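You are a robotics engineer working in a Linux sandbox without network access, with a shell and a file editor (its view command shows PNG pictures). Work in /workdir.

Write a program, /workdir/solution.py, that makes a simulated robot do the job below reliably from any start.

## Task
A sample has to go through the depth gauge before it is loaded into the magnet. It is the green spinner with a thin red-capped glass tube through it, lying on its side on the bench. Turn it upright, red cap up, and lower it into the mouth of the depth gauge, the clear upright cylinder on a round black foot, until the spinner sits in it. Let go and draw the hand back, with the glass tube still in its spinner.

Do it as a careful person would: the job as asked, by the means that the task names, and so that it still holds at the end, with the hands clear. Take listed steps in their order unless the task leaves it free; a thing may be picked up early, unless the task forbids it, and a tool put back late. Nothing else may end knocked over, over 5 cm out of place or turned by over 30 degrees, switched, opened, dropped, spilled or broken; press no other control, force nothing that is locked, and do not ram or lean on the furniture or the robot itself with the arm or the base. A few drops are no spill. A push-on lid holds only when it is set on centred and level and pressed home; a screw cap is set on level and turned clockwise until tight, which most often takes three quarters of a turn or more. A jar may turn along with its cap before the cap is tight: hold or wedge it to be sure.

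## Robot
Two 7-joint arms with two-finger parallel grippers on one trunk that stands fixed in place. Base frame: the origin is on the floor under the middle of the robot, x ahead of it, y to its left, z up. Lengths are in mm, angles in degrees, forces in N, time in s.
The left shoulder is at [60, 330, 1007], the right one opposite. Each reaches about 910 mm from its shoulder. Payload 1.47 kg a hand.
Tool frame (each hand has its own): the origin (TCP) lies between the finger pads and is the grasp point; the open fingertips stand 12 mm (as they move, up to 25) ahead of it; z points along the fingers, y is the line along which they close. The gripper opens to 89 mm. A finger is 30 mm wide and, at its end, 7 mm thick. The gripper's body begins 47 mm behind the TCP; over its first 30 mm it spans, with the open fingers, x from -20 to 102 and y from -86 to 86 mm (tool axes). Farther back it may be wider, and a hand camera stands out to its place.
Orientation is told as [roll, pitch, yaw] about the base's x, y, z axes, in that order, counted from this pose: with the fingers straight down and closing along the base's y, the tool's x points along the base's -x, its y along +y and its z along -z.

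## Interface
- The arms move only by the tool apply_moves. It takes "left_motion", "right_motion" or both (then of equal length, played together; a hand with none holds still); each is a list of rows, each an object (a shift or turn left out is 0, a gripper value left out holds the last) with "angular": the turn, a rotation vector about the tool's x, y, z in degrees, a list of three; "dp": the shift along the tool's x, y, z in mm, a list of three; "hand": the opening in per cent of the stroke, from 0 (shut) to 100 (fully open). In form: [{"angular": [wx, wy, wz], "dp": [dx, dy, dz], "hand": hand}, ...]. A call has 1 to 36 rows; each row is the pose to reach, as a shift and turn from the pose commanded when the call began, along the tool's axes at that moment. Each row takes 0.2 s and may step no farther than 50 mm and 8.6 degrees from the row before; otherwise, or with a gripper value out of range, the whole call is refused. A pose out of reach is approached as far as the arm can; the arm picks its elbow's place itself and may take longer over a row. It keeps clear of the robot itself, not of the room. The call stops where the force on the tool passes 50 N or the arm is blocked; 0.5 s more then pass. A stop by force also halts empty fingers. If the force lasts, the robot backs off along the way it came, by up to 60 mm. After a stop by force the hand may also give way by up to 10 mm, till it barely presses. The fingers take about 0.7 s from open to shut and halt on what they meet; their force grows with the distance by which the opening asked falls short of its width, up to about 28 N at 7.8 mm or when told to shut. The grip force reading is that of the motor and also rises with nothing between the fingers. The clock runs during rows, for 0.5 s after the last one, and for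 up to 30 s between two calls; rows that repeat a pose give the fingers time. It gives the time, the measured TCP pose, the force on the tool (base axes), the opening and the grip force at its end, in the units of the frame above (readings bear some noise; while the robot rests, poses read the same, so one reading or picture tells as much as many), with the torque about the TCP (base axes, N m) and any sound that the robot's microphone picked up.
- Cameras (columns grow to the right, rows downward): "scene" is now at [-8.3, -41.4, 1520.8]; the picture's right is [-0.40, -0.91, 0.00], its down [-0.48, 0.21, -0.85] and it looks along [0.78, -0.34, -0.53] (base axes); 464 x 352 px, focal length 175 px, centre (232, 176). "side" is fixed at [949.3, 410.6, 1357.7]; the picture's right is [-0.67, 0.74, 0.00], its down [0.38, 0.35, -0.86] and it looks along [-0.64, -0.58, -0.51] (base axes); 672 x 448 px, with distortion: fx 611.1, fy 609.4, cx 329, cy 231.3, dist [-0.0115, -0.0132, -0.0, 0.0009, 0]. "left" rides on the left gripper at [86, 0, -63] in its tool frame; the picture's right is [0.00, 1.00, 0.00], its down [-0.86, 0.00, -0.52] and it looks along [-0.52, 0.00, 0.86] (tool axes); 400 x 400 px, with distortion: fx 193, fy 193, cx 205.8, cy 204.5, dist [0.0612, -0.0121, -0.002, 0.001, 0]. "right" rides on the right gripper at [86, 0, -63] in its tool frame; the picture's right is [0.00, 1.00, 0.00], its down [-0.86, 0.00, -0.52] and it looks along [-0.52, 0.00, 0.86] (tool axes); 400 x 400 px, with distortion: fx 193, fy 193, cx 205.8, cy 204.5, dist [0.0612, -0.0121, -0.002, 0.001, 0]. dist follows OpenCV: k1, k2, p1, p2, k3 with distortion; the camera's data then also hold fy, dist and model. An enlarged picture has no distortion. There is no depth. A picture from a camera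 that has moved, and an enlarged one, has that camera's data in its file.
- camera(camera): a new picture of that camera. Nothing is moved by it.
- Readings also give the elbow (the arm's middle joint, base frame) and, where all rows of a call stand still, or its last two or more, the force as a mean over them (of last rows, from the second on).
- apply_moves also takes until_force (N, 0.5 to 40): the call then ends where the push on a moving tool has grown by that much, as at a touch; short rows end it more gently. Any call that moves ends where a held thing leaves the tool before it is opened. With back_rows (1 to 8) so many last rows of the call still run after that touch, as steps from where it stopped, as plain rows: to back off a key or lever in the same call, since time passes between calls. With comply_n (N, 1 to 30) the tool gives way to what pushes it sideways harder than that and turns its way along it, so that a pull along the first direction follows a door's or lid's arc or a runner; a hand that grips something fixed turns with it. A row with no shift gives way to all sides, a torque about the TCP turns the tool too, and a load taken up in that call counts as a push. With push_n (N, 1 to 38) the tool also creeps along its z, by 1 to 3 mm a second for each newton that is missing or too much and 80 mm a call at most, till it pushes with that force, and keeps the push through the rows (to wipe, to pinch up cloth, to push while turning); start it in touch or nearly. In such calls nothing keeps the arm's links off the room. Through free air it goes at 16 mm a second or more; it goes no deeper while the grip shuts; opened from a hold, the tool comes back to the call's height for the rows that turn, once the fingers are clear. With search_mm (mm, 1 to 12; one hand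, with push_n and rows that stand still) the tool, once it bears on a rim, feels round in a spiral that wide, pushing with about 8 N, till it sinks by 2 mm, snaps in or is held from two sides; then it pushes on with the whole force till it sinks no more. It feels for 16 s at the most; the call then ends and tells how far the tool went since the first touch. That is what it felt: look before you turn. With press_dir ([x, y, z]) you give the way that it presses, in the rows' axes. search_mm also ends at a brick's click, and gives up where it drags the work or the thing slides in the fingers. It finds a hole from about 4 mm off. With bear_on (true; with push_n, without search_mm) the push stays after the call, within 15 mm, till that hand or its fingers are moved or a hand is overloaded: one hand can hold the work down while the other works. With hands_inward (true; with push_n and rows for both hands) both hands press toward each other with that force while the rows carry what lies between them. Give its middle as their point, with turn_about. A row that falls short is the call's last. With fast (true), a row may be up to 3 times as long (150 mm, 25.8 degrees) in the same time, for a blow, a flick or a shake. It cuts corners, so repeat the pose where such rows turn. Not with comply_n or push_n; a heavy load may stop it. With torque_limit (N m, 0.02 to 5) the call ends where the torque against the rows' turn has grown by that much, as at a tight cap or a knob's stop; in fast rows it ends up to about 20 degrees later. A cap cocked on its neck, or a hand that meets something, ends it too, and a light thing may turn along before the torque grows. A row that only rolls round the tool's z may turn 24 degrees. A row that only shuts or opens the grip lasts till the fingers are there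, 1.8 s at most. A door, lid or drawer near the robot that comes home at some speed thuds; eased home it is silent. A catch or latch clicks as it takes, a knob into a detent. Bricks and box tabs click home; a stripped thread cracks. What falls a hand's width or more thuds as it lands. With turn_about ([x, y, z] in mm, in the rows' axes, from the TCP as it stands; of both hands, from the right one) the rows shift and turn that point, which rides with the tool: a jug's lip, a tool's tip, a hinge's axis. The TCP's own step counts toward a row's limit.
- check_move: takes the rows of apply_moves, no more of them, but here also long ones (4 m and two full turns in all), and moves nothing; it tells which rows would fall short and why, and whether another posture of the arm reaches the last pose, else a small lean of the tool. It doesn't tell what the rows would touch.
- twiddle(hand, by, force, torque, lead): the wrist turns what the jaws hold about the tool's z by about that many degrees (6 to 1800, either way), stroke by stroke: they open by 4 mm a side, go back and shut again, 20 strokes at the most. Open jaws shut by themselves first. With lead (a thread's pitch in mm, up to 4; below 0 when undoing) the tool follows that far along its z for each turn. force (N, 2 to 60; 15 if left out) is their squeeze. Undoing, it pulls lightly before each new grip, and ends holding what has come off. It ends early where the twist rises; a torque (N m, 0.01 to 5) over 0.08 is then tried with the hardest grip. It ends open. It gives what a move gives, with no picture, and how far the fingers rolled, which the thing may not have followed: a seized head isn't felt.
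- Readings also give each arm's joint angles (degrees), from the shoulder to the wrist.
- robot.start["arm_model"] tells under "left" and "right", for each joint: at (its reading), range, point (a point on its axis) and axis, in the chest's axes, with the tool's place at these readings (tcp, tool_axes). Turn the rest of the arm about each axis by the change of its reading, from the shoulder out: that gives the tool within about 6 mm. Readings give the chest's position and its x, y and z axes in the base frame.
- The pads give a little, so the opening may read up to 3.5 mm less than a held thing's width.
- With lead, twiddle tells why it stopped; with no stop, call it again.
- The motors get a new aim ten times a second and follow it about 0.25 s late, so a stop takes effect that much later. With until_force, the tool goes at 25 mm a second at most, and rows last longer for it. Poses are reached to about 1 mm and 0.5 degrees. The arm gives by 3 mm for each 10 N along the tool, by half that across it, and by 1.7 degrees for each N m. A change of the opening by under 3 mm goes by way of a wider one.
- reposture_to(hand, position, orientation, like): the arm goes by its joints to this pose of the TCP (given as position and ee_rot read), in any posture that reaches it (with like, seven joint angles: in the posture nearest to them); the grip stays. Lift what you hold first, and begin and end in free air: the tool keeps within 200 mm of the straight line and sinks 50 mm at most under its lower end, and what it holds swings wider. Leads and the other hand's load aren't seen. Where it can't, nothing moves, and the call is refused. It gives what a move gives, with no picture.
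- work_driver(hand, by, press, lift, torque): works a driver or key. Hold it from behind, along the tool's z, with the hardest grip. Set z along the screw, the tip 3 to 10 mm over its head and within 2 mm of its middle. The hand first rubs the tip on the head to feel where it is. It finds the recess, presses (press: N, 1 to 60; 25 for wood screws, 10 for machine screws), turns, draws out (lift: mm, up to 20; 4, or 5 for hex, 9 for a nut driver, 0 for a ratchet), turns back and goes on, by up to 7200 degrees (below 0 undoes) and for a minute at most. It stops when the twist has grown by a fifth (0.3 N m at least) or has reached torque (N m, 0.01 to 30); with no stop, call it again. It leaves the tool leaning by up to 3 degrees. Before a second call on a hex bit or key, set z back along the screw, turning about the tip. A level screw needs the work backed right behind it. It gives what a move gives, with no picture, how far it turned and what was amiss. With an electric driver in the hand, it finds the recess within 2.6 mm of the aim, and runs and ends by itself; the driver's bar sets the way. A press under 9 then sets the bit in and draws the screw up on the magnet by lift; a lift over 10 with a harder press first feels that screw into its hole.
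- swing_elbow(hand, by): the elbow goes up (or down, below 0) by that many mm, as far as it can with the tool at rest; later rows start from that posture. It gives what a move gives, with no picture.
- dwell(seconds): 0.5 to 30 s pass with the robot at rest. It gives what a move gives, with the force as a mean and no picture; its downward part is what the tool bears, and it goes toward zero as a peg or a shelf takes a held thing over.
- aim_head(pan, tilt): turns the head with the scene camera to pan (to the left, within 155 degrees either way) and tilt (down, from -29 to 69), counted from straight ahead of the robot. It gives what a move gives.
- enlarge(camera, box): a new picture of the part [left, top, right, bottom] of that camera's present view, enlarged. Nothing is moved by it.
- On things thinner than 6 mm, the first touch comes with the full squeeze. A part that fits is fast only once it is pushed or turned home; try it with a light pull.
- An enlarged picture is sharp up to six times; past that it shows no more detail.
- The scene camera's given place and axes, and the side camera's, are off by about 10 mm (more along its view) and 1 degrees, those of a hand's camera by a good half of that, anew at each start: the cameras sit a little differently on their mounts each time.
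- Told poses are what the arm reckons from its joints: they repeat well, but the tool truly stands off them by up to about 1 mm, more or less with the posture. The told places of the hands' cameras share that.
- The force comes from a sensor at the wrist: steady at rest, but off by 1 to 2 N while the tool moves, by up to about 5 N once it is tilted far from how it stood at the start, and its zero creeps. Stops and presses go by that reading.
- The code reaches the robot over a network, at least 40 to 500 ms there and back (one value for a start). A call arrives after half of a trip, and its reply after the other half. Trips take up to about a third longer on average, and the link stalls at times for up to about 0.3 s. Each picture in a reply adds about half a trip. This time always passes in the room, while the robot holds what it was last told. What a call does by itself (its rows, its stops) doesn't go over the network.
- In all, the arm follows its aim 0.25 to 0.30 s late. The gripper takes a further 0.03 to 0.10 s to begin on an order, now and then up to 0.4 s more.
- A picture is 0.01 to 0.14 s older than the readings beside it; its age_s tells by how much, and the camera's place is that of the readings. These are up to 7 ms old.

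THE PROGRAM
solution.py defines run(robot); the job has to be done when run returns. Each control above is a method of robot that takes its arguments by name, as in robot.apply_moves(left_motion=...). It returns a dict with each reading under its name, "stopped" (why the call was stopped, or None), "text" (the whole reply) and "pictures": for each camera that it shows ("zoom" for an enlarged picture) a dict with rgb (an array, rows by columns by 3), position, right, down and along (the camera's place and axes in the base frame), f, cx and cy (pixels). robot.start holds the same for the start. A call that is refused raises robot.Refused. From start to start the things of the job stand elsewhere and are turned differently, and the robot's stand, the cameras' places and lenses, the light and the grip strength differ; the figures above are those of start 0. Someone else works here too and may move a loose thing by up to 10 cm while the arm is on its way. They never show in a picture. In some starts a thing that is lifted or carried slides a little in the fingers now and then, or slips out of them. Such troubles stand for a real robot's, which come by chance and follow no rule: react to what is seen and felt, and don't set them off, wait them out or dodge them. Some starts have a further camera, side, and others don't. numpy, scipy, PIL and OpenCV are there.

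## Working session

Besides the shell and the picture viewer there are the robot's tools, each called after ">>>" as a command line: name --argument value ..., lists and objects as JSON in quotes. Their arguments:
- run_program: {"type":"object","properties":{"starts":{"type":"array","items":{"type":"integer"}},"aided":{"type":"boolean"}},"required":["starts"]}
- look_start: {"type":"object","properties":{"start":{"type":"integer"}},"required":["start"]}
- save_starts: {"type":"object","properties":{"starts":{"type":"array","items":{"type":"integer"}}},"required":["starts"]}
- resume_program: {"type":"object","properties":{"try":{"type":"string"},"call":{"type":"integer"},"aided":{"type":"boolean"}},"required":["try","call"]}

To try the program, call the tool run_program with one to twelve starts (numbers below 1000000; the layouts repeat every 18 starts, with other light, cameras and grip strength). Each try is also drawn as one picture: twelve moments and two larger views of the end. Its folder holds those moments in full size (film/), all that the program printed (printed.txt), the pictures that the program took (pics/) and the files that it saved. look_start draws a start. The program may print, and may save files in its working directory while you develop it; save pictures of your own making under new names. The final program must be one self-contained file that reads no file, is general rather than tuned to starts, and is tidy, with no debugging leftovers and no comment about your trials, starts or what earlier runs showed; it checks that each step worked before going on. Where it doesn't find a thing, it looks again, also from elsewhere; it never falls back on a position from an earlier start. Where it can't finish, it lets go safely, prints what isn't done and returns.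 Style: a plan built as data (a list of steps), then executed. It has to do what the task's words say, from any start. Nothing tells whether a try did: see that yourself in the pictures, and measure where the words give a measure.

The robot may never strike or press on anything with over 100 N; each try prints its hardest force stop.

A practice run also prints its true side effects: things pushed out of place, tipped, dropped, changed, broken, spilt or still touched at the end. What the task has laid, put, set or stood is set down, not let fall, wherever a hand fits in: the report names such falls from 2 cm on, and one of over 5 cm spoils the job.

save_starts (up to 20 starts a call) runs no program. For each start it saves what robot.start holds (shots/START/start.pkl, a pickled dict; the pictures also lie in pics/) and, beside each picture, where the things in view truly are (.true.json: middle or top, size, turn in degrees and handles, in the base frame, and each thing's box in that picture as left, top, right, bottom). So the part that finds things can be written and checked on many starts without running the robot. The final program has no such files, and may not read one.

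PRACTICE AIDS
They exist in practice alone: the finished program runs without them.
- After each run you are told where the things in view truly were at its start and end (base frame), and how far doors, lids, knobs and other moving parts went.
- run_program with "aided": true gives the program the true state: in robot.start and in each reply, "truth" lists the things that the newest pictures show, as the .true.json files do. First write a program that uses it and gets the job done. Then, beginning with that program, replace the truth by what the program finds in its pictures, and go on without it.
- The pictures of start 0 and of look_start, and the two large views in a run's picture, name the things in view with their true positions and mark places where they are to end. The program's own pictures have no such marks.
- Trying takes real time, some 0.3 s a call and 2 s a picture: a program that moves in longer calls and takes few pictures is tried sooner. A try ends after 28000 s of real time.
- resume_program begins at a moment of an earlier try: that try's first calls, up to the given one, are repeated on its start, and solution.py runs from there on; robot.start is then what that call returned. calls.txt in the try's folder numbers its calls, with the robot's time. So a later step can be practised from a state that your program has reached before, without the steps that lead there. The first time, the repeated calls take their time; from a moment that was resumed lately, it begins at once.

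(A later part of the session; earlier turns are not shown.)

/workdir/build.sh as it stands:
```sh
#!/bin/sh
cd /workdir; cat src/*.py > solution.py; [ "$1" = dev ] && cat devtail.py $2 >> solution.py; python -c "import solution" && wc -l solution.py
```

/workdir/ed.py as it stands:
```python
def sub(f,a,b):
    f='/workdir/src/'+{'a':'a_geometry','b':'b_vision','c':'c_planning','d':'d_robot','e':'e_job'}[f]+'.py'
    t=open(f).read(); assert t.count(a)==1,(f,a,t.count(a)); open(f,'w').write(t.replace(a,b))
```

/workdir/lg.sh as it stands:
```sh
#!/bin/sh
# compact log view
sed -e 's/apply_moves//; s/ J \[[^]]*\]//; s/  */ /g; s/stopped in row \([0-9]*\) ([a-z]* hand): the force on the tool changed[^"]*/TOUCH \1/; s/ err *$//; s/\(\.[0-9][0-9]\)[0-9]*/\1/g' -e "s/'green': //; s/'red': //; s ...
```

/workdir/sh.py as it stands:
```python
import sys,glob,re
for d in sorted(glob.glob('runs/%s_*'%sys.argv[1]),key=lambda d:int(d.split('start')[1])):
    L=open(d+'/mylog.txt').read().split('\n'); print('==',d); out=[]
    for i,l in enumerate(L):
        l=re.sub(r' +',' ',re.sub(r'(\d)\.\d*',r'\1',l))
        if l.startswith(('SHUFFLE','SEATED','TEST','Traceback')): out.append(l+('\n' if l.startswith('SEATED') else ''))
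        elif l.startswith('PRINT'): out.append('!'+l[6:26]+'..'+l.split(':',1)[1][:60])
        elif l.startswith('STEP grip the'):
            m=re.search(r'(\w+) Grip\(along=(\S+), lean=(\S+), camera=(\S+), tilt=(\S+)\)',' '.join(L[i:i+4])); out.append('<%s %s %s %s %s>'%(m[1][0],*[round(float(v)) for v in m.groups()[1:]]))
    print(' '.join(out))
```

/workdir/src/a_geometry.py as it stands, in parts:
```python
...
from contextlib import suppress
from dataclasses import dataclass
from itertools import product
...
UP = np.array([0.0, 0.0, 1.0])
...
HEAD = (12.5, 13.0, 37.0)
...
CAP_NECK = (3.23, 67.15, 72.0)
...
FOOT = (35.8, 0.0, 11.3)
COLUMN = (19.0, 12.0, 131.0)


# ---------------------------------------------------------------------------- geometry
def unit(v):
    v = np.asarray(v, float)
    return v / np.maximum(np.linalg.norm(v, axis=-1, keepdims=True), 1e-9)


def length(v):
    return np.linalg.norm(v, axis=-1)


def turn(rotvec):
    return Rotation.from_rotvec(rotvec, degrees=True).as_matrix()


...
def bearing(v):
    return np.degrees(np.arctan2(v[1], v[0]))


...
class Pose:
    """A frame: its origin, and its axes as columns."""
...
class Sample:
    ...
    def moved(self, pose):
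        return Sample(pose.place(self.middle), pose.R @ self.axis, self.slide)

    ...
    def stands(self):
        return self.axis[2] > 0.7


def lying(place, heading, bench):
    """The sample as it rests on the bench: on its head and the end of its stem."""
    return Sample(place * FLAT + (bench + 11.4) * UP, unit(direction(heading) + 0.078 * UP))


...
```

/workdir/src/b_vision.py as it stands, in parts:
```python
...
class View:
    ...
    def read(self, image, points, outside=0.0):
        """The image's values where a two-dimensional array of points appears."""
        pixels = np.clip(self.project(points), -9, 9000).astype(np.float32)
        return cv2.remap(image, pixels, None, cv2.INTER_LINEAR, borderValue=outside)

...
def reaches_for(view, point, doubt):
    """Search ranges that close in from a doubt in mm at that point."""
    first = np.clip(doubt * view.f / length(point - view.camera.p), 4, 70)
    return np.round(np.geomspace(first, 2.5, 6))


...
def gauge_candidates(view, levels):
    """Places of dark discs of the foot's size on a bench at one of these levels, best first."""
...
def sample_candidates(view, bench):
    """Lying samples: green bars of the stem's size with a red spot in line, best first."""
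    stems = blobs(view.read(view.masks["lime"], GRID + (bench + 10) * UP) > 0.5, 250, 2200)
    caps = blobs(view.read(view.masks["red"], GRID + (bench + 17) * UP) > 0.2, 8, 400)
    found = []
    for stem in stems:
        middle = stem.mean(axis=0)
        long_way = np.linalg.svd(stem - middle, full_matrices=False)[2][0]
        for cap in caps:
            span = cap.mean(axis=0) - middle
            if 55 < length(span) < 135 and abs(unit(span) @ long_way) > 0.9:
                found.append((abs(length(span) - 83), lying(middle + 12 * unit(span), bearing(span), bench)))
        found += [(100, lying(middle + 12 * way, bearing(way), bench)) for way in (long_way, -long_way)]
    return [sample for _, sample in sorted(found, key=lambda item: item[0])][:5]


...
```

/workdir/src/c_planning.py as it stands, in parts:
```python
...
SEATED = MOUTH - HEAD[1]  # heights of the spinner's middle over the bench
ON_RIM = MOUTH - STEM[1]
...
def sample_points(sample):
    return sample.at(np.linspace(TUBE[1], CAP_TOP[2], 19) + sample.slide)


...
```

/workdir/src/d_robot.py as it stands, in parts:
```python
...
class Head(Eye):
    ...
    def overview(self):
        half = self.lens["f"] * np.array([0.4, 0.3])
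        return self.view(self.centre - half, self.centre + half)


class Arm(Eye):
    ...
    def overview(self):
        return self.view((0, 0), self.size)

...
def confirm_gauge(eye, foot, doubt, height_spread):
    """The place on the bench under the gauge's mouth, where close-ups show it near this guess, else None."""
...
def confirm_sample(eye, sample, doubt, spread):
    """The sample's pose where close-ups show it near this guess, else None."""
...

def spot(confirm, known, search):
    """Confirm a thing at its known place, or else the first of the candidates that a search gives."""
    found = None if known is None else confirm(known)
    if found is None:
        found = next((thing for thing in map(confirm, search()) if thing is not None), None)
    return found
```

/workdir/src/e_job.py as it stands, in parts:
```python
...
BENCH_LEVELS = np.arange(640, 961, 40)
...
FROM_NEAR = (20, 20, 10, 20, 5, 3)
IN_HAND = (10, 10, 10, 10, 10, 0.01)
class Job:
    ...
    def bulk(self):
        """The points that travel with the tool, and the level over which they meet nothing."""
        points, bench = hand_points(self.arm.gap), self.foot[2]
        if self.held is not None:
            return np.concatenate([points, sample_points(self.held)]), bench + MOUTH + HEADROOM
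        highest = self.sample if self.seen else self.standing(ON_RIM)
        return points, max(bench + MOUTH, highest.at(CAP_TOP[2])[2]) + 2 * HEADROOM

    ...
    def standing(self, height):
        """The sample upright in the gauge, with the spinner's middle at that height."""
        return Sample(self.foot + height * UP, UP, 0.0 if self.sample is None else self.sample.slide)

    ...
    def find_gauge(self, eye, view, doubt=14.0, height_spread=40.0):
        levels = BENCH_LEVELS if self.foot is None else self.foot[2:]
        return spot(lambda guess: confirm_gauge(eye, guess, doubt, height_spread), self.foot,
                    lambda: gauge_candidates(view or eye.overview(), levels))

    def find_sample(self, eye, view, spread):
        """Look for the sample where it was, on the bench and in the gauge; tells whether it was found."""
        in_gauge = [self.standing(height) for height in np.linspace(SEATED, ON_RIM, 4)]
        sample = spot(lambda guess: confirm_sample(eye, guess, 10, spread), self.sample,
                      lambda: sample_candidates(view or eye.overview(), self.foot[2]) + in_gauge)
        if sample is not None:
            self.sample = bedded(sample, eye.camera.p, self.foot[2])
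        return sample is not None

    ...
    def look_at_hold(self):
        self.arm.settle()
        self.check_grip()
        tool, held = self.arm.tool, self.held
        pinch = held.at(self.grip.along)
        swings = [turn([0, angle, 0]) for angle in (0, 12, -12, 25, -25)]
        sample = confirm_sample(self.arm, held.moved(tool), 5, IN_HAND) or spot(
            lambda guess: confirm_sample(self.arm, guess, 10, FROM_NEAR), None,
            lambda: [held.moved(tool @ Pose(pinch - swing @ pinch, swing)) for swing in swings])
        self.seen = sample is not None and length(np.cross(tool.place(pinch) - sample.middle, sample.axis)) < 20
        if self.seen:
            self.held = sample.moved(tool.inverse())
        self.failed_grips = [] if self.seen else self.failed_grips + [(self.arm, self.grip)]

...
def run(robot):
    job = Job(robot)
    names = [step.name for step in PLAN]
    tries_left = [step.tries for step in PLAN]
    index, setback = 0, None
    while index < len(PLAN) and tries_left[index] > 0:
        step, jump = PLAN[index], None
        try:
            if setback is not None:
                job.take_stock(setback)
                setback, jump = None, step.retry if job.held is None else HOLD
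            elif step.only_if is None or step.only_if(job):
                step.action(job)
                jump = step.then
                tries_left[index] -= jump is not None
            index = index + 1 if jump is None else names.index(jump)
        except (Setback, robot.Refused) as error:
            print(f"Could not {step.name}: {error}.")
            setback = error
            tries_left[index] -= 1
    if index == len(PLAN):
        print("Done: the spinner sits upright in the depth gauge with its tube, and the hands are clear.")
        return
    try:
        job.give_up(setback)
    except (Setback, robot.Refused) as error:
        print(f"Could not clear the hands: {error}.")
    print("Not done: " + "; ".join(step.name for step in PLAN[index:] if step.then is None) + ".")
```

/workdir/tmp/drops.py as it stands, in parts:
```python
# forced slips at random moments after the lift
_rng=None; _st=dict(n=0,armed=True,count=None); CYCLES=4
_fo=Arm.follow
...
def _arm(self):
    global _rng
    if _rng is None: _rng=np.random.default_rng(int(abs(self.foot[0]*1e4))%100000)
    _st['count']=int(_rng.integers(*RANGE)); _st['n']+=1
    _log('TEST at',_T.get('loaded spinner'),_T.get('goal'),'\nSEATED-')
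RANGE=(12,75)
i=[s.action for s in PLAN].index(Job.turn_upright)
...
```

```bash
cd /workdir && grep TEST runs/016_start17/mylog.txt; ./lg.sh 016_start17 | awk '/TEST 13/{p=1} p' | grep "S#\|TOUCH\|STEP" | cut -c1-200
```

```text
TEST 0 945.0 [-0.7, 0.1, 0.5] [761.  74. 907.] [756.  72. 979.] [763.  75. 892.]
TEST 1 943.8 [-0.5, -0.2, 0.8] [761.  74. 906.] [756.  72. 977.] [763.  75. 890.]
TEST 2 942.7 [-0.6, 0.1, 0.5] [761.  74. 905.] [756.  72. 976.] [763.  75. 889.]
TEST 3 942.2 [-0.9, 0.3, 2.0] [761.  74. 905.] [756.  72. 976.] [763.  75. 889.]
TEST 4 942.1 [-1.0, 0.0, 3.6] [761.  74. 905.] [756.  72. 976.] [763.  75. 889.]
TEST 5 939.3 [-0.9, 0.2, 0.7] [762.  74. 902.] [756.  71. 976.] [763.  74. 889.]
TEST 6 938.0 [-0.7, 0.2, 0.4] [762.  74. 901.] [756.  71. 976.] [763.  74. 889.]
TEST 7 937.1 [-0.9, 0.1, 0.7] [762.  74. 900.] [756.  71. 976.] [763.  74. 889.]
TEST 8 936.1 [-0.6, 0.0, 0.8] [762.  74. 899.] [756.  71. 976.] [763.  74. 889.]
TEST 9 935.1 [-0.4, 0.1, 0.8] [762.  74. 898.] [756.  71. 976.] [762.  74. 889.]
TEST 10 934.1 [-0.7, -0.2, 1.0] [762.  74. 897.] [755.  71. 976.] [762.  74. 889.]
TEST 11 933.2 [-0.9, 0.2, 1.1] [762.  74. 896.] [755.  71. 976.] [762.  74. 889.]
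TEST 12 932.0 [-0.8, 0.0, 0.9] [762.  74. 895.] [755.  71. 976.] [762.  74. 889.]
TEST 13 931.1 [-0.9, 0.0, 0.8] [762.  74. 894.] [755.  71. 976.] [762.  74. 889.]
TEST Sample(middle=array([-31.52,  -0.08,  27.54]), axis=array([ 0.93,  0.  , -0.36]), slide=np.float64(-0.2006201312363225))
 S#18 [759.98 71.84 923.25] -> [762.25 73.11 923.1 ] [-0.07 -0.03 1. ] -0.2 {0.96, 0.85, 0.77} err [ 0.25 -0.89 -0.9 ] held [-31.52 -0.08 27.54] 21.3
STEP turn the sample upright over the gauge
STEP lead the tube into the gauge's mouth
 S#19 [ 829.65 72.01 1049.45] -> [ 829.53 71.87 1050.21] [-0. -0.01 1. ] -0.2 {1.0, 1.0, 0.65} err [-0.47 -1.13 0.21] held [-30.88 -0.01 27.11] 21.4
STEP lower the spinner into its seat
 S#21 [829.45 71.55 972.71] -> [829.51 71.62 972.37] [ 0. -0.01 1. ] -0.2 {1.0, 0.96, 0.71} err [-0.49 -0.38 -0.63] held [-31.16 -0.04 27.32] 21.3
 S#23 [830.02 72.77 971.9 ] -> [829.64 72.83 973.14] [-0. 0.01 1. ] -0.2 {1.0, 1.0, 0.62} err [-0.36 -1.17 1.14] held [-30.12 -0.26 26.58] 21.3
 107.6 right 33 {uf3} [-60.98 -0.45 23.96] -> [817.6, 65.9, 956.8] F [-0.5, 0.2, 1.5] gap 24.4 ["TOUCH 31"] [830. 73. 918.]
 S#25 [829.81 72.24 919.06] -> [829.84 72.23 918.95] [-0. 0.01 1. ] -0.2 {1.0, 1.0, 0.6} err [-0.16 -0.77 0.95] held [-30.21 -0.23 26.64] 21.4
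STEP let go
STEP check that the spinner sits in the gauge with its tube
 S#27 [830.09 72.28 916.61] -> [829.68 72.14 918.01] [-0.01 -0.01 1. ] 0.6 {0.56, 1.0, 0.83} err [-0.32 -0.86 0.01]
STEP draw the hand back
```

```bash
cd /workdir && python - <<'E'
from ed import sub
sub('a','from dataclasses import dataclass','from dataclasses import dataclass, replace')
sub('a','''COLUMN = (19.0, 12.0, 131.0)
''','''COLUMN = (19.0, 12.0, 131.0)
HANGING = HEAD[2] - CAP_NECK[1]  # the slide of a loose tube that hangs by its cap
''')
sub('a','''        return self.axis[2] > 0.7
''','''        return self.axis[2] > 0.7

    @property
    def sagged(self):
        """The sample with its tube as low as it may get; a tube that has shifted is loose."""
        return replace(self, slide=HANGING) if abs(self.slide) > 2 else self
''')
sub('a','''def lying(place, heading, bench):''','''def lying(place, heading, bench, slide=0.0):''')
sub('a','''+ 0.078 * UP))''','''+ 0.078 * UP), slide)''')
sub('b','''            if 55 < length(span) < 135 and abs(unit(span) @ long_way) > 0.9:
                found.append((abs(length(span) - 83), lying(middle + 12 * unit(span), bearing(span), bench)))
''','''            slide = length(span) - 83
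            if HANGING - 8 < slide < 90 and abs(unit(span) @ long_way) > 0.9:
                guess = lying(middle + 12 * unit(span), bearing(span), bench, slide if abs(slide) > 6 else 0.0)
                found.append((abs(slide), guess))
''')
sub('e','sample_points(self.held)]), bench','sample_points(self.held.sagged)]), bench')
sub('e','''        swings = [turn([0, angle, 0]) for angle in (0, 12, -12, 25, -25)]
        sample = confirm_sample(self.arm, held.moved(tool), 5, IN_HAND) or spot(
            lambda guess: confirm_sample(self.arm, guess, 10, FROM_NEAR), None,
            lambda: [held.moved(tool @ Pose(pinch - swing @ pinch, swing)) for swing in swings])
''','''        swings = [turn([0, angle, 0]) for angle in (0, 12, -12, 25, -25)]
        slides = [held.slide, HANGING] + [0.0] * (abs(held.slide) > 2)
        guesses = [replace(held, slide=slide).moved(tool @ Pose(pinch - swing @ pinch, swing))
                   for swing, slide in product(swings, slides)]
        sample = (confirm_sample(self.arm, guesses[0], 5, IN_HAND)
                  or first(confirm_sample(self.arm, guess, 10, FROM_NEAR) for guess in guesses))
''')
t=open('src/d_robot.py').read()
t=t[:t.index('def spot(')]+'''def first(findings):
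    return next((thing for thing in findings if thing is not None), None)
'''
open('src/d_robot.py','w').write(t)
sub('e','''        levels = BENCH_LEVELS if self.foot is None else self.foot[2:]
        return spot(lambda guess: confirm_gauge(eye, guess, doubt, height_spread), self.foot,
                    lambda: gauge_candidates(view or eye.overview(), levels))
''','''        """The gauge's foot, looked for where it was and then all over the view; None where it is not found."""
        def guesses():
            if self.foot is not None:
                yield self.foot
            yield from gauge_candidates(view or eye.overview(), BENCH_LEVELS if self.foot is None else self.foot[2:])

        return first(confirm_gauge(eye, guess, doubt, height_spread) for guess in guesses())
''')
sub('e','''        in_gauge = [self.standing(height) for height in np.linspace(SEATED, ON_RIM, 4)]
        sample = spot(lambda guess: confirm_sample(eye, guess, 10, spread), self.sample,
                      lambda: sample_candidates(view or eye.overview(), self.foot[2]) + in_gauge)
''','''        def guesses():
            if self.sample is not None:
                yield self.sample
            yield from sample_candidates(view or eye.overview(), self.foot[2])
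            yield from map(self.standing, np.linspace(SEATED, ON_RIM, 4))

        sample = first(confirm_sample(eye, guess, 10, spread) for guess in guesses())
''')
sub('e','UP, 0.0 if self.sample is None else self.sample.slide)','UP)')
sub('e','slides = [held.slide, HANGING] + [0.0] * (abs(held.slide) > 2)','slides = (held.slide, HANGING, 0.0) if abs(held.slide) > 2 else (held.slide, HANGING)')
for f in('b_vision','c_planning','d_robot'):
    t=open(f'src/{f}.py').read()
    if f=='b_vision': t=t.replace("first = np.clip(doubt","widest = np.clip(doubt").replace("np.geomspace(first,","np.geomspace(widest,")
    open(f'src/{f}.py','w').write(t)
for f in('d_robot','e_job'):
    t=open(f'src/{f}.py').read().replace('def first(','def first_found(').replace('first(confirm','first_found(confirm'); open(f'src/{f}.py','w').write(t)
t=open('tmp/drops.py').read().replace("RANGE=(12,75)","RANGE=(6,13)").replace("CYCLES=4","CYCLES=6").replace("_T.get('goal'),'\\nSEATED-'","'slide',self.held.slide"); open('tmp/drops2.py','w').write(t)
E
./build.sh dev tmp/drops2.py
```

```text
1474 solution.py
```

>>> run_program --starts '[1,2,4,6,15,16,17,7,3,13]' --aided true

```text
start 1: the program ran to its end; ended at 509 s after 378 calls; force stops 0; side effects: none; picture: runs/017_start1/film.png
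truly, at the start (base frame, mm): loaded spinner middle [643.0, 15.0, 811.0], turned -11.0 degrees; depth gauge top [830.0, 99.0, 881.0], turned -90.0 degrees; tube cap middle [650.0, -56.0, 817.0], turned -11.0 degrees; mounted red-capped tube middle [641.0, 30.0, 810.0], turned -11.0 degrees
truly, at the end (base frame, mm): loaded spinner middle [829.0, 99.0, 918.0], turned 165.0 degrees; depth gauge top [830.0, 99.0, 881.0], turned -90.0 degrees

start 2: the program ran to its end; ended at 454 s after 276 calls; force stops 0; side effects: none; picture: runs/017_start2/film.png
truly, at the start (base frame, mm): loaded spinner middle [693.0, 15.0, 811.0], turned -11.0 degrees; depth gauge top [880.0, -5.0, 881.0], turned -90.0 degrees
truly, at the end (base frame, mm): loaded spinner middle [880.0, -6.0, 918.0], turned 134.0 degrees; depth gauge top [880.0, -5.0, 881.0], turned -90.0 degrees

start 4: the program ran to its end; ended at 528 s after 499 calls; force stops 0; side effects: sample on the floor; sample tube on the floor; sample tube/cap on the floor; picture: runs/017_start4/film.png
truly, at the start (base frame, mm): loaded spinner middle [693.0, 15.0, 811.0], turned -11.0 degrees; depth gauge top [828.0, 40.0, 881.0], turned -90.0 degrees
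truly, at the end (base frame, mm): loaded spinner middle [186.0, 69.0, 12.0], turned 151.0 degrees; depth gauge top [828.0, 40.0, 881.0], turned -90.0 degrees

start 6: the program ran to its end; ended at 509 s after 529 calls; force stops 0; side effects: sample on the floor; sample tube on the floor; sample tube/cap on the floor; sample was dropped, not set down; picture: runs/017_start6/film.png
truly, at the start (base frame, mm): loaded spinner middle [693.0, 65.0, 811.0], turned -11.0 degrees; depth gauge top [812.0, 90.0, 881.0], turned -90.0 degrees
truly, at the end (base frame, mm): loaded spinner middle [391.0, 97.0, 12.0], turned 104.0 degrees; depth gauge top [812.0, 90.0, 881.0], turned -90.0 degrees

start 15: the program ran to its end; ended at 533 s after 483 calls; force stops 0; side effects: sample on the floor; sample tube on the floor; sample tube/cap on the floor; picture: runs/017_start15/film.png
truly, at the start (base frame, mm): loaded spinner middle [693.0, 15.0, 811.0], turned -11.0 degrees; depth gauge top [793.0, 40.0, 881.0], turned -90.0 degrees
truly, at the end (base frame, mm): loaded spinner middle [615.0, 89.0, 12.0], turned -57.0 degrees; depth gauge top [793.0, 40.0, 881.0], turned -90.0 degrees

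start 16: the program ran to its end; ended at 416 s after 296 calls; force stops 0; side effects: sample was dropped, not set down; picture: runs/017_start16/film.png
truly, at the start (base frame, mm): loaded spinner middle [643.0, 15.0, 811.0], turned -11.0 degrees; depth gauge top [785.0, 40.0, 881.0], turned -90.0 degrees; tube cap middle [650.0, -56.0, 817.0], turned -11.0 degrees; mounted red-capped tube middle [641.0, 30.0, 810.0], turned -11.0 degrees
truly, at the end (base frame, mm): loaded spinner middle [785.0, 40.0, 918.0], turned -96.0 degrees; depth gauge top [785.0, 40.0, 881.0], turned -90.0 degrees; tube cap middle [760.0, 466.0, 982.0], turned -90.0 degrees; tube cap middle [760.0, 498.0, 982.0], turned -90.0 degrees

start 17: the program ran to its end; ended at 396 s after 301 calls; force stops 0; side effects: none; picture: runs/017_start17/film.png
truly, at the start (base frame, mm): loaded spinner middle [643.0, -35.0, 811.0], turned -11.0 degrees; depth gauge top [830.0, 73.0, 881.0], turned -90.0 degrees; tube cap middle [650.0, -106.0, 817.0], turned -11.0 degrees; mounted red-capped tube middle [641.0, -20.0, 810.0], turned -11.0 degrees
truly, at the end (base frame, mm): loaded spinner middle [830.0, 73.0, 918.0], turned -15.0 degrees; depth gauge top [830.0, 73.0, 881.0], turned -90.0 degrees

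start 7: the program ran to its end; ended at 586 s after 324 calls; force stops 0; side effects: sample was dropped, not set down; picture: runs/017_start7/film.png
truly, at the start (base frame, mm): loaded spinner middle [693.0, 15.0, 811.0], turned -11.0 degrees; depth gauge top [748.0, 40.0, 881.0], turned -90.0 degrees
truly, at the end (base frame, mm): loaded spinner middle [748.0, 40.0, 918.0], turned 109.0 degrees; depth gauge top [748.0, 40.0, 881.0], turned -90.0 degrees; tube cap middle [723.0, 530.0, 982.0], turned -90.0 degrees; tube cap middle [723.0, 562.0, 982.0], turned -90.0 degrees
truly, parts that move: mixer switch turns from -12 (shut) to 12 (open) degrees: -12 at the start, -12 to -12 on the way, -12 at the end; rubber mixer cup slides from 0 (shut) to 4 (open) mm: -0 at the start, -0 to -0 on the way, -0 at the end

start 3: the program ran to its end; ended at 502 s after 345 calls; force stops 0; side effects: sample was dropped, not set down; picture: runs/017_start3/film.png
truly, at the start (base frame, mm): loaded spinner middle [643.0, 65.0, 811.0], turned -11.0 degrees; depth gauge top [736.0, 90.0, 881.0], turned -90.0 degrees
truly, at the end (base frame, mm): loaded spinner middle [736.0, 89.0, 918.0], turned -36.0 degrees; depth gauge top [736.0, 90.0, 881.0], turned -90.0 degrees; tube cap middle [711.0, 516.0, 982.0], turned -90.0 degrees

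start 13: the program ran to its end; ended at 675 s after 354 calls; force stops 0; side effects: none; picture: runs/017_start13/film.png
truly, at the start (base frame, mm): loaded spinner middle [693.0, -36.0, 811.0], turned -10.0 degrees; depth gauge top [735.0, -20.0, 881.0], turned -90.0 degrees; bare spinner middle [708.0, 155.0, 843.0], turned -30.0 degrees
truly, at the end (base frame, mm): loaded spinner middle [736.0, -20.0, 918.0], turned 94.0 degrees; depth gauge top [735.0, -20.0, 881.0], turned -90.0 degrees; tube cap middle [693.0, 416.0, 982.0], turned -90.0 degrees; tube cap middle [693.0, 448.0, 982.0], turned -90.0 degrees; tube cap middle [693.0, 480.0, 982.0], turned -90.0 degrees; tube cap middle [693.0, 512.0, 982.0], turned -90.0 degrees; empty blue-capped tube middle [693.0, 416.0, 895.0], turned -90.0 degrees; tube cap middle [693.0, 544.0, 982.0], turned -90.0 degrees; empty white-capped tube middle [693.0, 448.0, 895.0], turned -90.0 degrees; filled yellow-capped tube middle [693.0, 480.0, 895.0], turned -90.0 degrees; tube cap middle [693.0, 576.0, 982.0], turned -90.0 degrees; filled green-capped tube middle [693.0, 512.0, 895.0], turned -90.0 degrees; bare spinner middle [708.0, 290.0, 843.0], turned -90.0 degrees
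```

```bash
cd /workdir; python sh.py 017 | sed 's/!Could not turn the s.. the [a-z]* hand was stopped (forced slip).//g; s/Could not //g; s/TEST //g; s/the spinner sits upright.*//; s/drop \[[^]]*\] pitch/p/g; s/  */ /g' | cut -c1-700
```

```text
== runs/017_start1
<r 30 17 1 0> at [642 15 841] slide 0 p -9 <r 30 17 1 0> at [627 89 841] slide 0 p -6 <r 30 17 1 0> at [562 145 841] slide 0 p 3 <r 30 12 1 0> at [585 27 841] slide -29 p 10 <r 30 17 1 0> at [599 18 842] slide -2 p -5 <r 30 17 1 0> at [578 -1 841] slide 26 p -3 <r 30 17 1 0> !lower the .. the spinner did not go down into its seat. !lower the .. the spinner did not go down into its seat. !lower the .. the spinner did not go down into its seat. !Done: the spinner si.. 
== runs/017_start2
<r 30 17 1 0> at [692 15 841] slide -0 p -6 <r 30 17 1 0> at [651 -11 841] slide -0 p 1 <r 30 17 1 0> at [608 -27 842] slide -0 p 0 <r 30 17 1 0> at [608 -39 841] slide -0 p 4 <r 30 17 1 0> at [595 -96 841] slide -0 p 3 <r 30 17 1 0> at [595 -93 841] slide -0 p 13 <r 30 17 1 0> !Done: the spinner si.. 
== runs/017_start3
<r 30 17 1 0> at [642 64 841] slide -0 p -1 <r 30 17 1 0> !see how th.. the sample has slipped out of the fingers. <r 30 17 1 0> at [615 3 841] slide -0 p 2 <r 30 17 1 0> at [583 -7 842] slide -0 p 13 <r 30 17 1 0> at [553 -8 841] slide -0 p 24 <l -18 20 -1 0> <l 30 17 1 0> at [645 36 841] slide 0 p -3 <l 30 17 1 0> at [577 30 841] slide 0 p -6 <l 30 17 1 0> !Done: the spinner si.. 
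== runs/017_start4
<r 30 17 1 0> <r 30 17 1 0> at [693 17 841] slide 0 p -11 <r 30 17 1 0> at [681 32 841] slide 0 p -6 <r 30 17 1 0> at [610 85 842] slide 0 p -4 !measure th.. the right hand's camera does not show both things. !measure th.. the right hand's camera does not show both things. !measure th.. the right hand's camera does not show both things. !Not done: measure th.. measure the gauge and the sample from close by; choose a ha
== runs/017_start6
<r 30 17 1 0> !see how th.. the sample has slipped out of the fingers. <r 30 17 1 0> !see how th.. the sample has slipped out of the fingers. <r 30 17 1 0> at [687 64 839] slide -0 p -11 <r 30 17 1 0> at [659 58 842] slide -0 !turn the s.. the right hand was stopped (stopped in row 1 (right hand): <r 30 17 1 0> at [654 41 842] slide -0 p -6 <r 30 17 1 0> at [634 94 842] slide -0 p 1 !measure th.. the right hand's camera does not show both things. !measure th.. the right hand's camera does not show both things. !measure th.. the right hand's camera does not show both things. !Not done: measure th.. measure the gauge and the sample from close by; choose a ha
== runs/017_start7
<r 30 17 1 0> at [693 15 841] slide 0 p 4 <r 30 17 1 0> !see how th.. the sample has slipped out of the fingers. <r 30 17 1 0> at [591 -10 841] slide 0 p 3 <r 30 12 1 0> at [667 -32 841] slide 0 p 6 <r 30 17 1 0> at [ 684 -115 841] slide 0 p 0 <r 30 17 1 0> at [ 676 -220 841] slide 0 p -0 <r 30 17 1 0> at [ 655 -298 841] slide 0 p -7 <r 30 17 1 0> !see how th.. the sample has slipped out of the fingers. <r 30 17 1 0> !Done: the spinner si.. 
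== runs/017_start13
<r 38 17 1 0> at [692 -35 841] slide -0 p -12 <r -14 0 -1 0> <r 30 12 1 0> at [607 -7 841] slide -0 p -4 <r 30 12 1 0> at [608 15 841] slide -0 p 8 <r 30 17 1 0> at [590 24 841] slide -0 p 8 <r 25 0 1 0> <r 30 17 1 0> at [592 2 841] slide -0 p 7 <r 25 0 -1 0> <r 30 17 1 0> at [611 -18 841] slide -0 p -3 <r 30 17 1 0> !Done: the spinner si.. 
== runs/017_start15
<r 30 17 1 0> <r 30 17 1 0> at [693 15 831] slide -0 !turn the s.. the right hand was stopped (stopped in row 7 (right hand): <r 38 17 1 0> at [676 8 841] slide -0 p -4 <r 30 17 1 0> at [616 7 841] slide 0 p -2 <r 34 17 1 0> at [563 48 841] slide 0 p -0 !measure th.. the right hand's camera does not show both things. !measure th.. the right hand's camera does not show both things. !measure th.. the right hand's camera does not show both things. !Not done: measure th.. measure the gauge and the sample from close by; choose a ha
== runs/017_start16
<r 30 17 1 0> at [643 15 841] slide 0 p 4 <r 30 17 1 0> at [598 -2 841] slide 0 p 9 <l 30 12 1 0> at [587 73 842] slide -0 p 9 <l 30 12 1 0> at [589 84 841] slide -0 p 11 <l 30 17 1 0> at [541 84 842] slide -0 p 9 <l 30 17 1 0> at [562 82 842] slide -0 p 18 <l 30 17 1 0> !Done: the spinner si.. 
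== runs/017_start17
<r 30 17 1 0> at [643 -35 841] slide -0 p -9 <r 30 17 1 0> !see how th.. the sample has slipped out of the fingers. <r 30 17 1 0> at [597 -37 841] slide -0 p 1 <r 30 17 1 0> at [604 -12 841] slide -0 p 3 <r 30 17 1 0> at [593 -18 841] slide -0 p 9 <r 30 17 1 0> at [591 -18 841] slide -0 p 3 <r 30 17 1 0> at [554 -27 841] slide -0 p -11 <r 30 17 1 0> !Done: the spinner si.. 
```

```bash
cd /workdir && wc -l src/*.py && cat src/e_job.py
```

```text
  126 src/a_geometry.py
  351 src/b_vision.py
  207 src/c_planning.py
  200 src/d_robot.py
  486 src/e_job.py
 1370 total


# ---------------------------------------------------------------------------- the job

HEAD_AIMS = [(0, 43), (0, 58), (25, 45), (-25, 45), (0, 30), (45, 55), (-45, 55)]  # pan, tilt
HAND_LOOKS = [(0, 35), (75, 25), (120, 15), (-120, 15), (-60, 25)]  # heading away from the other arm, pitch
BENCH_LEVELS = np.arange(640, 961, 40)
FEELING = [np.zeros(3)] + [radius * direction(angle + 25 * radius)
                           for radius in (1.2, 2.2) for angle in (0, 180, 60, 240, 120, 300)]

# How far a sample may be from a guess: along it, sideways, up; yaw, pitch; the tube's slide.
FROM_AFAR = (30, 30, 5, 20, 1, 3)
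FROM_NEAR = (20, 20, 10, 20, 5, 3)
IN_HAND = (10, 10, 10, 10, 10, 0.01)


class Job:
    """What is known of the things, and the steps that act on them."""

    def __init__(self, robot):
        self.head = Head(robot, "scene")
        self.arms = [Arm(robot, "right"), Arm(robot, "left")]
        self.foot = None  # the middle of the gauge's underside, and with that the bench's height
        self.sample = None  # where the sample rests, or last did
        self.held = None  # the sample in the tool's frame, while it is held
        self.seen = False  # whether the last look showed the sample there
        self.grip = None
        self.failed_grips = []
        self.clutter = Clutter()

    # ------------------------------------------------------------------------ moving

    def bulk(self):
        """The points that travel with the tool, and the level over which they meet nothing."""
        points, bench = hand_points(self.arm.gap), self.foot[2]
        if self.held is not None:
            return np.concatenate([points, sample_points(self.held.sagged)]), bench + MOUTH + HEADROOM
        highest = self.sample if self.seen else self.standing(ON_RIM)
        return points, max(bench + MOUTH, highest.at(CAP_TOP[2])[2]) + 2 * HEADROOM

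    def fly(self, goal):
        """Go up and across to over the goal."""
        arm = self.arm
        arm.travel(arm.space.flight(arm.aim, goal, *self.bulk(), 40 if self.held is None else 20))
        arm.settle()

    def park(self):
        with suppress(Shortfall):
            if self.foot is not None:
                self.fly(self.arm.rest)
        self.arm.unwind()

    def change_to(self, arm):
        if arm is not self.arm:
            self.park()
            self.arm = arm

    def feel_way(self, *goals):
        """Go toward the grip, stopping at any touch; a grip that meets something is less welcome after."""
        if not self.arm.follow(self.arm.way(goals, 10), until_force=4):
            self.failed_grips.append((self.arm, self.grip))
            raise Setback("the hand met something on its way to the spinner")

    def lower_to(self, height, step, force):
        """Lower the held spinner's middle to that height; tells whether it met something first."""
        met = self.arm.touches((height - self.height()) * UP, step, force)
        self.check_grip()
        return met

    def lay(self, target):
        """Set the held sample down by touch, and let go."""
        arm = self.arm
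        pose = placing(self.held, target, arm.space.outward(target.middle) if target.stands else -UP)
        points = self.bulk()[0]
        low_way = arm.space.flight(arm.aim, pose, points, self.foot[2] + 25, 20)
        swept = np.concatenate([stop.place(points) for stop in low_way])
        if gauge_clearance(swept, self.foot) > 20 and self.crowding(swept) == 0:
            arm.travel(low_way)
        else:
            self.fly(pose)
        if arm.follow(arm.way([pose.shifted(8 * UP)], 10), until_force=4):
            arm.touches(-16 * UP, 1.2, 3)
        self.check_grip()
        if arm.tool.p[2] > pose.p[2] + 15:
            raise Setback("the sample did not get down to the bench")
        self.sample, self.held, self.seen = target, None, True
        arm.follow([arm.aim.shifted(0.5 * UP)] * 3, self.grip.opening)
        arm.move(arm.space.backed_off(arm.aim), step=10)

    # ------------------------------------------------------------------------ looking

    def standing(self, height):
        """The sample upright in the gauge, with the spinner's middle at that height."""
        return Sample(self.foot + height * UP, UP)

    def height(self):
        """How high the held spinner's middle is over the bench."""
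        return self.arm.tool.place(self.held.middle)[2] - self.foot[2]

    def lookouts(self):
        """The cameras, brought one after the other to where they overlook the bench."""
        for pan, tilt in HEAD_AIMS:
            self.head.aim(pan, tilt)
            yield self.head
        for arm in self.arms:
            arm.move(arm.lookout, step=40)
            arm.settle()
            yield arm

    def find_gauge(self, eye, view, doubt=14.0, height_spread=40.0):
        """The gauge's foot, looked for where it was and then all over the view; None where it is not found."""
        def guesses():
            if self.foot is not None:
                yield self.foot
            yield from gauge_candidates(view or eye.overview(), BENCH_LEVELS if self.foot is None else self.foot[2:])

        return first_found(confirm_gauge(eye, guess, doubt, height_spread) for guess in guesses())

    def find_sample(self, eye, view, spread):
        """Look for the sample where it was, on the bench and in the gauge; tells whether it was found."""
        def guesses():
            if self.sample is not None:
                yield self.sample
            yield from sample_candidates(view or eye.overview(), self.foot[2])
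            yield from map(self.standing, np.linspace(SEATED, ON_RIM, 4))

        sample = first_found(confirm_sample(eye, guess, 10, spread) for guess in guesses())
        if sample is not None:
            self.sample = bedded(sample, eye.camera.p, self.foot[2])
        return sample is not None

    def recheck_sample(self):
        sample = confirm_sample(self.arm, self.sample, 8, FROM_NEAR)
        if sample is None:
            self.seen = False
            self.failed_grips.append((self.arm, self.grip))
            raise Setback("the sample is not seen where it was")
        moved, self.sample = length((sample.at(30) - self.sample.at(30)) * FLAT), sample
        if moved > 8:
            raise Setback("the sample has moved")

    def note_gauge(self, foot):
        moved, self.foot = length((foot - self.foot) * FLAT), foot * FLAT + self.foot[2] * UP
        if moved > 6:
            raise Setback("the gauge has moved")

    def recheck_gauge(self):
        """Look at the gauge from where the hand is; where it is not in its place, look for it from elsewhere."""
        arm = self.arm
        foot = self.find_gauge(arm, None, 6, 1.0)
        if foot is not None:
            self.note_gauge(foot)
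            return
        for heading, pitch in HAND_LOOKS:
            self.fly(arm.space.looking(self.foot, heading * arm.side, pitch))
            foot = self.find_gauge(arm, None, height_spread=1.0)
            if foot is not None:
                self.note_gauge(foot)
                break
        raise Setback("the gauge is not seen from over its mouth")

    def has_slipped(self):
        return self.held is not None and self.arm.gap < self.grip.width - 5

    def hold_is_unfit(self):
        return not (self.seen and self.arm.space.can_insert(self.held, self.foot))

    def check_grip(self):
        if self.has_slipped():
            raise Setback("the sample has slipped out of the fingers")

    def line_up(self, height, tolerance, offset=0.0):
        """Bring the stem over the gauge's mouth by sight, with the spinner's middle at that height.

        Each correction ends going down, so that the joints' play lies as it will when lowering.
        """
        arm = self.arm
        for _ in range(4):
            self.look_at_hold()
            if self.hold_is_unfit():
                raise Setback("the sample has slid too far in the fingers")
            self.recheck_gauge()
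            goal, tool = arm.space.upright(self.held, self.foot + offset, height), arm.tool
            stem_end = self.held.at(STEM[1])
            miss = length((goal.place(stem_end) - tool.place(stem_end)) * FLAT)
            if miss < tolerance and arm.is_at(goal, 12, 0.7):
                return
            goal = Pose(arm.aim.p + goal.p - tool.p, goal.R @ tool.R.T @ arm.aim.R)
            arm.move(goal.shifted(4 * UP), goal, step=2.5, until_force=5)

    # ------------------------------------------------------------------------ choosing

    def crowding(self, points):
        low = points[points[:, 2] < self.foot[2] + 90]
        return self.clutter.share(low) if len(low) else 0.0

    def grip_cost(self, arm, grip, sample):
        """How unwelcome a grip is; a shallow one, or one that cannot go on to the gauge, costs over 100."""
        pose = arm.space.gripping(grip, sample, self.foot[2])
        if not arm.space.reaches(pose):
            return np.inf
        clearance = arm.space.clearance(pose, sample, grip.opening, self.foot)
        if clearance < 0.5:
            return np.inf
        held = sample.moved(pose.inverse())
        sight_past_head = length(np.cross(arm.mount.p - held.middle, held.axis))
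        return (GRIPS.index(grip)
                + 10 * max(4 - clearance, 0)
                + max(42 - sight_past_head, 0)
                + 2000 * self.crowding(pose.place(hand_points(grip.opening)))
                + 6 * (arm is not self.arm)
                + 3 * (not arm.space.can_insert(held, self.foot, margin=12))
                + 100 * (not arm.space.can_insert(held, self.foot))
                + 100 * (grip.tilt > 0)
                + 60 * self.failed_grips.count((arm, grip)))

    def best_grip(self, arms):
        options = [(self.grip_cost(arm, grip, self.sample), arm, grip) for arm in arms for grip in GRIPS]
        cost, arm, grip = min(options, key=lambda option: option[0])
        if cost == np.inf:
            raise Setback("no hand can get at the sample")
        return arm, grip

    def has_room(self, target, pose):
        """Whether the held sample can be laid there with the hand in this pose, and may roll a little."""
        line = sample_points(target) * FLAT + self.foot[2] * UP
        area = np.concatenate([line + aside * np.cross(UP, target.axis) for aside in (-45, -20, 0, 20, 45)])
        return (length(line - self.foot).min() > FOOT[0] + 25 and self.clutter.free(area).all()
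                and self.arm.space.clearance(pose, target, self.grip.opening, self.foot) > 10
                and self.crowding(pose.place(hand_points(self.grip.opening))) < 0.004)

    def better_place(self):
        """The nearest way to lay the held sample so that a hand can take it on to the gauge, and that hand."""
        origin, heading, bench = self.sample.middle, bearing(self.sample.axis), self.foot[2]
        changes = product(range(-150, 151, 25), range(-150, 151, 25), range(-180, 180, 15))
        for x, y, by in sorted(changes, key=lambda change: np.hypot(*change[:2]) + abs(change[2])):
            target = lying(origin + [x, y, 0], heading + by, bench)
            pose = placing(self.held, target, -UP)
            if not self.arm.space.reaches(pose, 8):
                continue
            for arm in self.arms:
                next_pose = arm.space.gripping(GRIPS[0], target, bench)
                if (arm.space.reaches(next_pose, 15)
                        and arm.space.can_insert(target.moved(next_pose.inverse()), self.foot)
                        and self.has_room(target, pose) and self.grip_cost(arm, GRIPS[0], target) < 20):
                    return target, arm
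        return None, None

    # ------------------------------------------------------------------------ steps

    def clear_view(self):
        if self.foot is not None:
            self.park()
        for arm in self.arms:
            with suppress(Shortfall):
                arm.move(arm.rest, step=40)
            arm.unwind()

    def survey(self):
        foot, self.seen = None, False
        for eye in self.lookouts():
            view = eye.overview()
            if foot is None:
                foot = self.find_gauge(eye, view)
                self.foot = self.foot if foot is None else foot
            if self.foot is not None and not self.seen:
                self.seen = self.find_sample(eye, view, FROM_AFAR)
            if foot is not None and self.seen:
                break
        if foot is None:
            raise Setback("the gauge is not to be seen")
        self.sample = self.sample or lying(foot, 0, foot[2])
        self.arm = min(self.arms, key=lambda arm: arm.space.stretch(arm.space.gripping(GRIPS[0], self.sample, foot[2])))

    def measure(self):
        arm, heights, sightings = self.arm, [], 0
        self.clutter = Clutter()
        for heading, pitch in HAND_LOOKS:
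            self.fly(arm.space.looking((self.foot + self.sample.middle) / 2, heading * arm.side, pitch))
            if arm.gap < arm.STROKE - 2:
                arm.open_to(arm.STROKE)
            if arm.mount_match < 0.9:
                arm.calibrate()
            if arm.mount_match < 0.8:
                continue
            view = arm.overview()
            foot = self.find_gauge(arm, view)
            if foot is not None:
                heights.append(foot[2])
                self.foot = foot * FLAT + np.mean(heights) * UP
            if self.find_sample(arm, view, FROM_NEAR):
                self.seen, sightings = True, sightings + 1
            if self.sample.stands:
                self.sample = self.standing(max(self.sample.middle[2] - self.foot[2], SEATED))
            self.clutter.add(view, self.foot, self.sample)
            if len(heights) >= 2 and sightings >= (1 if self.sample.stands else 2):
                return
        self.seen = sightings > 0
        if not heights or not self.seen:
            raise Setback(f"the {arm.name} hand's camera does not show both things")

    def choose_grip(self):
        arm, self.grip = self.best_grip(self.arms)
        if arm is not self.arm:
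            self.change_to(arm)
            self.measure()
            self.grip = self.best_grip([arm])[1]

    def reach(self):
        arm = self.arm

        def pose():
            return arm.space.gripping(self.grip, self.sample, self.foot[2])

        self.fly(arm.space.backed_off(pose()))
        foot = self.find_gauge(arm, None, 8, 1.0)
        if foot is not None:
            self.note_gauge(foot)
        arm.open_to(self.grip.opening)
        self.feel_way(arm.space.backed_off(pose()))
        arm.settle()
        self.recheck_sample()
        self.feel_way(arm.space.backed_off(pose(), 25), pose().shifted(4 * UP))
        if self.sample.stands or not arm.touches(-11 * UP, 1.2, 3):
            self.feel_way(pose())
        else:
            arm.move(arm.aim.shifted(1.6 * UP))

    def close(self):
        self.arm.open_to(self.grip.width - 10)
        if not self.grip.width - 4 < self.arm.gap < self.grip.width + 2:
            raise Setback("the fingers did not close on the spinner")
        self.held = self.sample.moved(self.arm.tool.inverse())

    def lift(self):
        self.arm.move(self.arm.space.drawn_in(self.arm.aim.shifted(30 * UP)), step=10)

    def look_at_hold(self):
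        self.arm.settle()
        self.check_grip()
        tool, held = self.arm.tool, self.held
        pinch = held.at(self.grip.along)
        swings = [turn([0, angle, 0]) for angle in (0, 12, -12, 25, -25)]
        slides = (held.slide, HANGING, 0.0) if abs(held.slide) > 2 else (held.slide, HANGING)
        guesses = [replace(held, slide=slide).moved(tool @ Pose(pinch - swing @ pinch, swing))
                   for swing, slide in product(swings, slides)]
        sample = (confirm_sample(self.arm, guesses[0], 5, IN_HAND)
                  or first_found(confirm_sample(self.arm, guess, 10, FROM_NEAR) for guess in guesses))
        self.seen = sample is not None and length(np.cross(tool.place(pinch) - sample.middle, sample.axis)) < 20
        if self.seen:
            self.held = sample.moved(tool.inverse())
        self.failed_grips = [] if self.seen else self.failed_grips + [(self.arm, self.grip)]

    def lay_better(self):
        target, arm = self.better_place()
        self.lay(target or self.sample)
        if arm is None:
            raise Setback("no hand can bring the sample to the gauge")
        self.change_to(arm)

    def turn_upright(self):
        self.fly(self.arm.space.upright(self.held, self.foot, TIP_AT_MOUTH - self.held.slide))

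    def lead_tube_in(self):
        self.line_up(TIP_AT_MOUTH - self.held.slide + HEADROOM / 2, 1.5)
        if self.lower_to(ON_RIM + 6, 5, 3) and self.height() > ON_RIM + 15:
            raise Setback("the tube did not go into the gauge")

    def seat(self):
        for offset in FEELING:
            self.line_up(ON_RIM + 6, 0.45, offset)
            self.lower_to(SEATED - 9, 2, 3)
            if self.height() < ON_RIM - 8:
                break
            self.arm.move(self.arm.aim.shifted(6 * UP))
        if self.height() > SEATED + 3:
            self.lower_to(SEATED - 9, 1.5, 5)
        self.look_at_hold()
        if self.height() > SEATED + 12:
            raise Setback("the spinner did not go down into its seat")

    def let_go(self):
        self.sample, self.held, self.seen = self.standing(SEATED), None, False
        self.arm.open_to(55)
        self.arm.move(self.arm.space.backed_off(self.arm.aim, 80))

    def check_result(self):
        arm = self.arm
        arm.open_to(arm.STROKE)
        foot = self.find_gauge(arm, None, 8, 1.0)
        self.foot = self.foot if foot is None else foot * FLAT + self.foot[2] * UP
        self.seen = self.find_sample(arm, None, FROM_NEAR)
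        if not self.seen:
            self.measure()
        if length(self.sample.middle - self.standing(SEATED).middle) > 5 or angle_between(self.sample.axis, UP) > 6:
            raise Setback("the spinner does not sit in the gauge")

    def draw_back(self):
        self.fly(self.arm.rest)

    # ------------------------------------------------------------------------ after a setback

    def take_stock(self, setback):
        """Find out whether the sample is still held, and bring the arm to where it can go on."""
        arm = self.arm
        arm.settle(1.5)
        if self.has_slipped():
            last = self.held.moved(arm.tool)
            self.sample, self.held, self.seen = lying(last.middle, bearing(last.axis), self.foot[2]), None, False
        if self.held is None and self.grip is not None and arm.gap < arm.STROKE - 2:
            arm.open_to(max(self.grip.opening, arm.gap))
            arm.follow(arm.way([arm.space.backed_off(arm.aim)], 10), until_force=6)
        if isinstance(setback, Shortfall):
            self.park()

    def give_up(self, setback):
        self.take_stock(setback)
        if self.held is not None:
            self.lay(self.better_place()[0] or self.sample)
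        self.clear_view()


@dataclass(frozen=True)
class Step:
    name: str
    action: Callable
    retry: str  # where the plan goes on after a setback; while the sample is held, it goes on at HOLD
    tries: int = 8
    only_if: Callable = None
    then: str = None  # where the plan goes on instead of at the next step


CLEAR = "move the hands out of the view"
MEASURE = "measure the gauge and the sample from close by"
HOLD = "see how the sample sits in the fingers"
DRAW_BACK = "draw the hand back"

PLAN = [
    Step(CLEAR, Job.clear_view, retry=CLEAR, tries=3),
    Step("find the gauge and the sample", Job.survey, retry=CLEAR, tries=2),
    Step(MEASURE, Job.measure, retry=CLEAR, tries=3),
    Step("choose a hand and a grip", Job.choose_grip, retry=MEASURE, tries=3),
    Step("reach for the spinner", Job.reach, retry=MEASURE),
    Step("grip the spinner", Job.close, retry=MEASURE),
    Step("lift the sample", Job.lift, retry=MEASURE),
    Step(HOLD, Job.look_at_hold, retry=MEASURE),
    Step("lay the sample down for a better grip", Job.lay_better, retry=MEASURE,
         only_if=Job.hold_is_unfit, then=MEASURE),
    Step("turn the sample upright over the gauge", Job.turn_upright, retry=MEASURE),
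    Step("lead the tube into the gauge's mouth", Job.lead_tube_in, retry=MEASURE),
    Step("lower the spinner into its seat", Job.seat, retry=MEASURE),
    Step("let go", Job.let_go, retry=MEASURE),
    Step("check that the spinner sits in the gauge with its tube", Job.check_result, retry=MEASURE, tries=3),
    Step(DRAW_BACK, Job.draw_back, retry=DRAW_BACK, tries=3),
]


def run(robot):
    job = Job(robot)
    names = [step.name for step in PLAN]
    tries_left = [step.tries for step in PLAN]
    index, setback = 0, None
    while index < len(PLAN) and tries_left[index] > 0:
        step, jump = PLAN[index], None
        try:
            if setback is not None:
                job.take_stock(setback)
                setback, jump = None, step.retry if job.held is None else HOLD
            elif step.only_if is None or step.only_if(job):
                step.action(job)
                jump = step.then
                tries_left[index] -= jump is not None
            index = index + 1 if jump is None else names.index(jump)
        except (Setback, robot.Refused) as error:
            print(f"Could not {step.name}: {error}.")
            setback = error
            tries_left[index] -= 1
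    if index == len(PLAN):
        print("Done: the spinner sits upright in the depth gauge with its tube, and the hands are clear.")
        return
    try:
        job.give_up(setback)
    except (Setback, robot.Refused) as error:
        print(f"Could not clear the hands: {error}.")
    print("Not done: " + "; ".join(step.name for step in PLAN[index:] if step.then is None) + ".")
```

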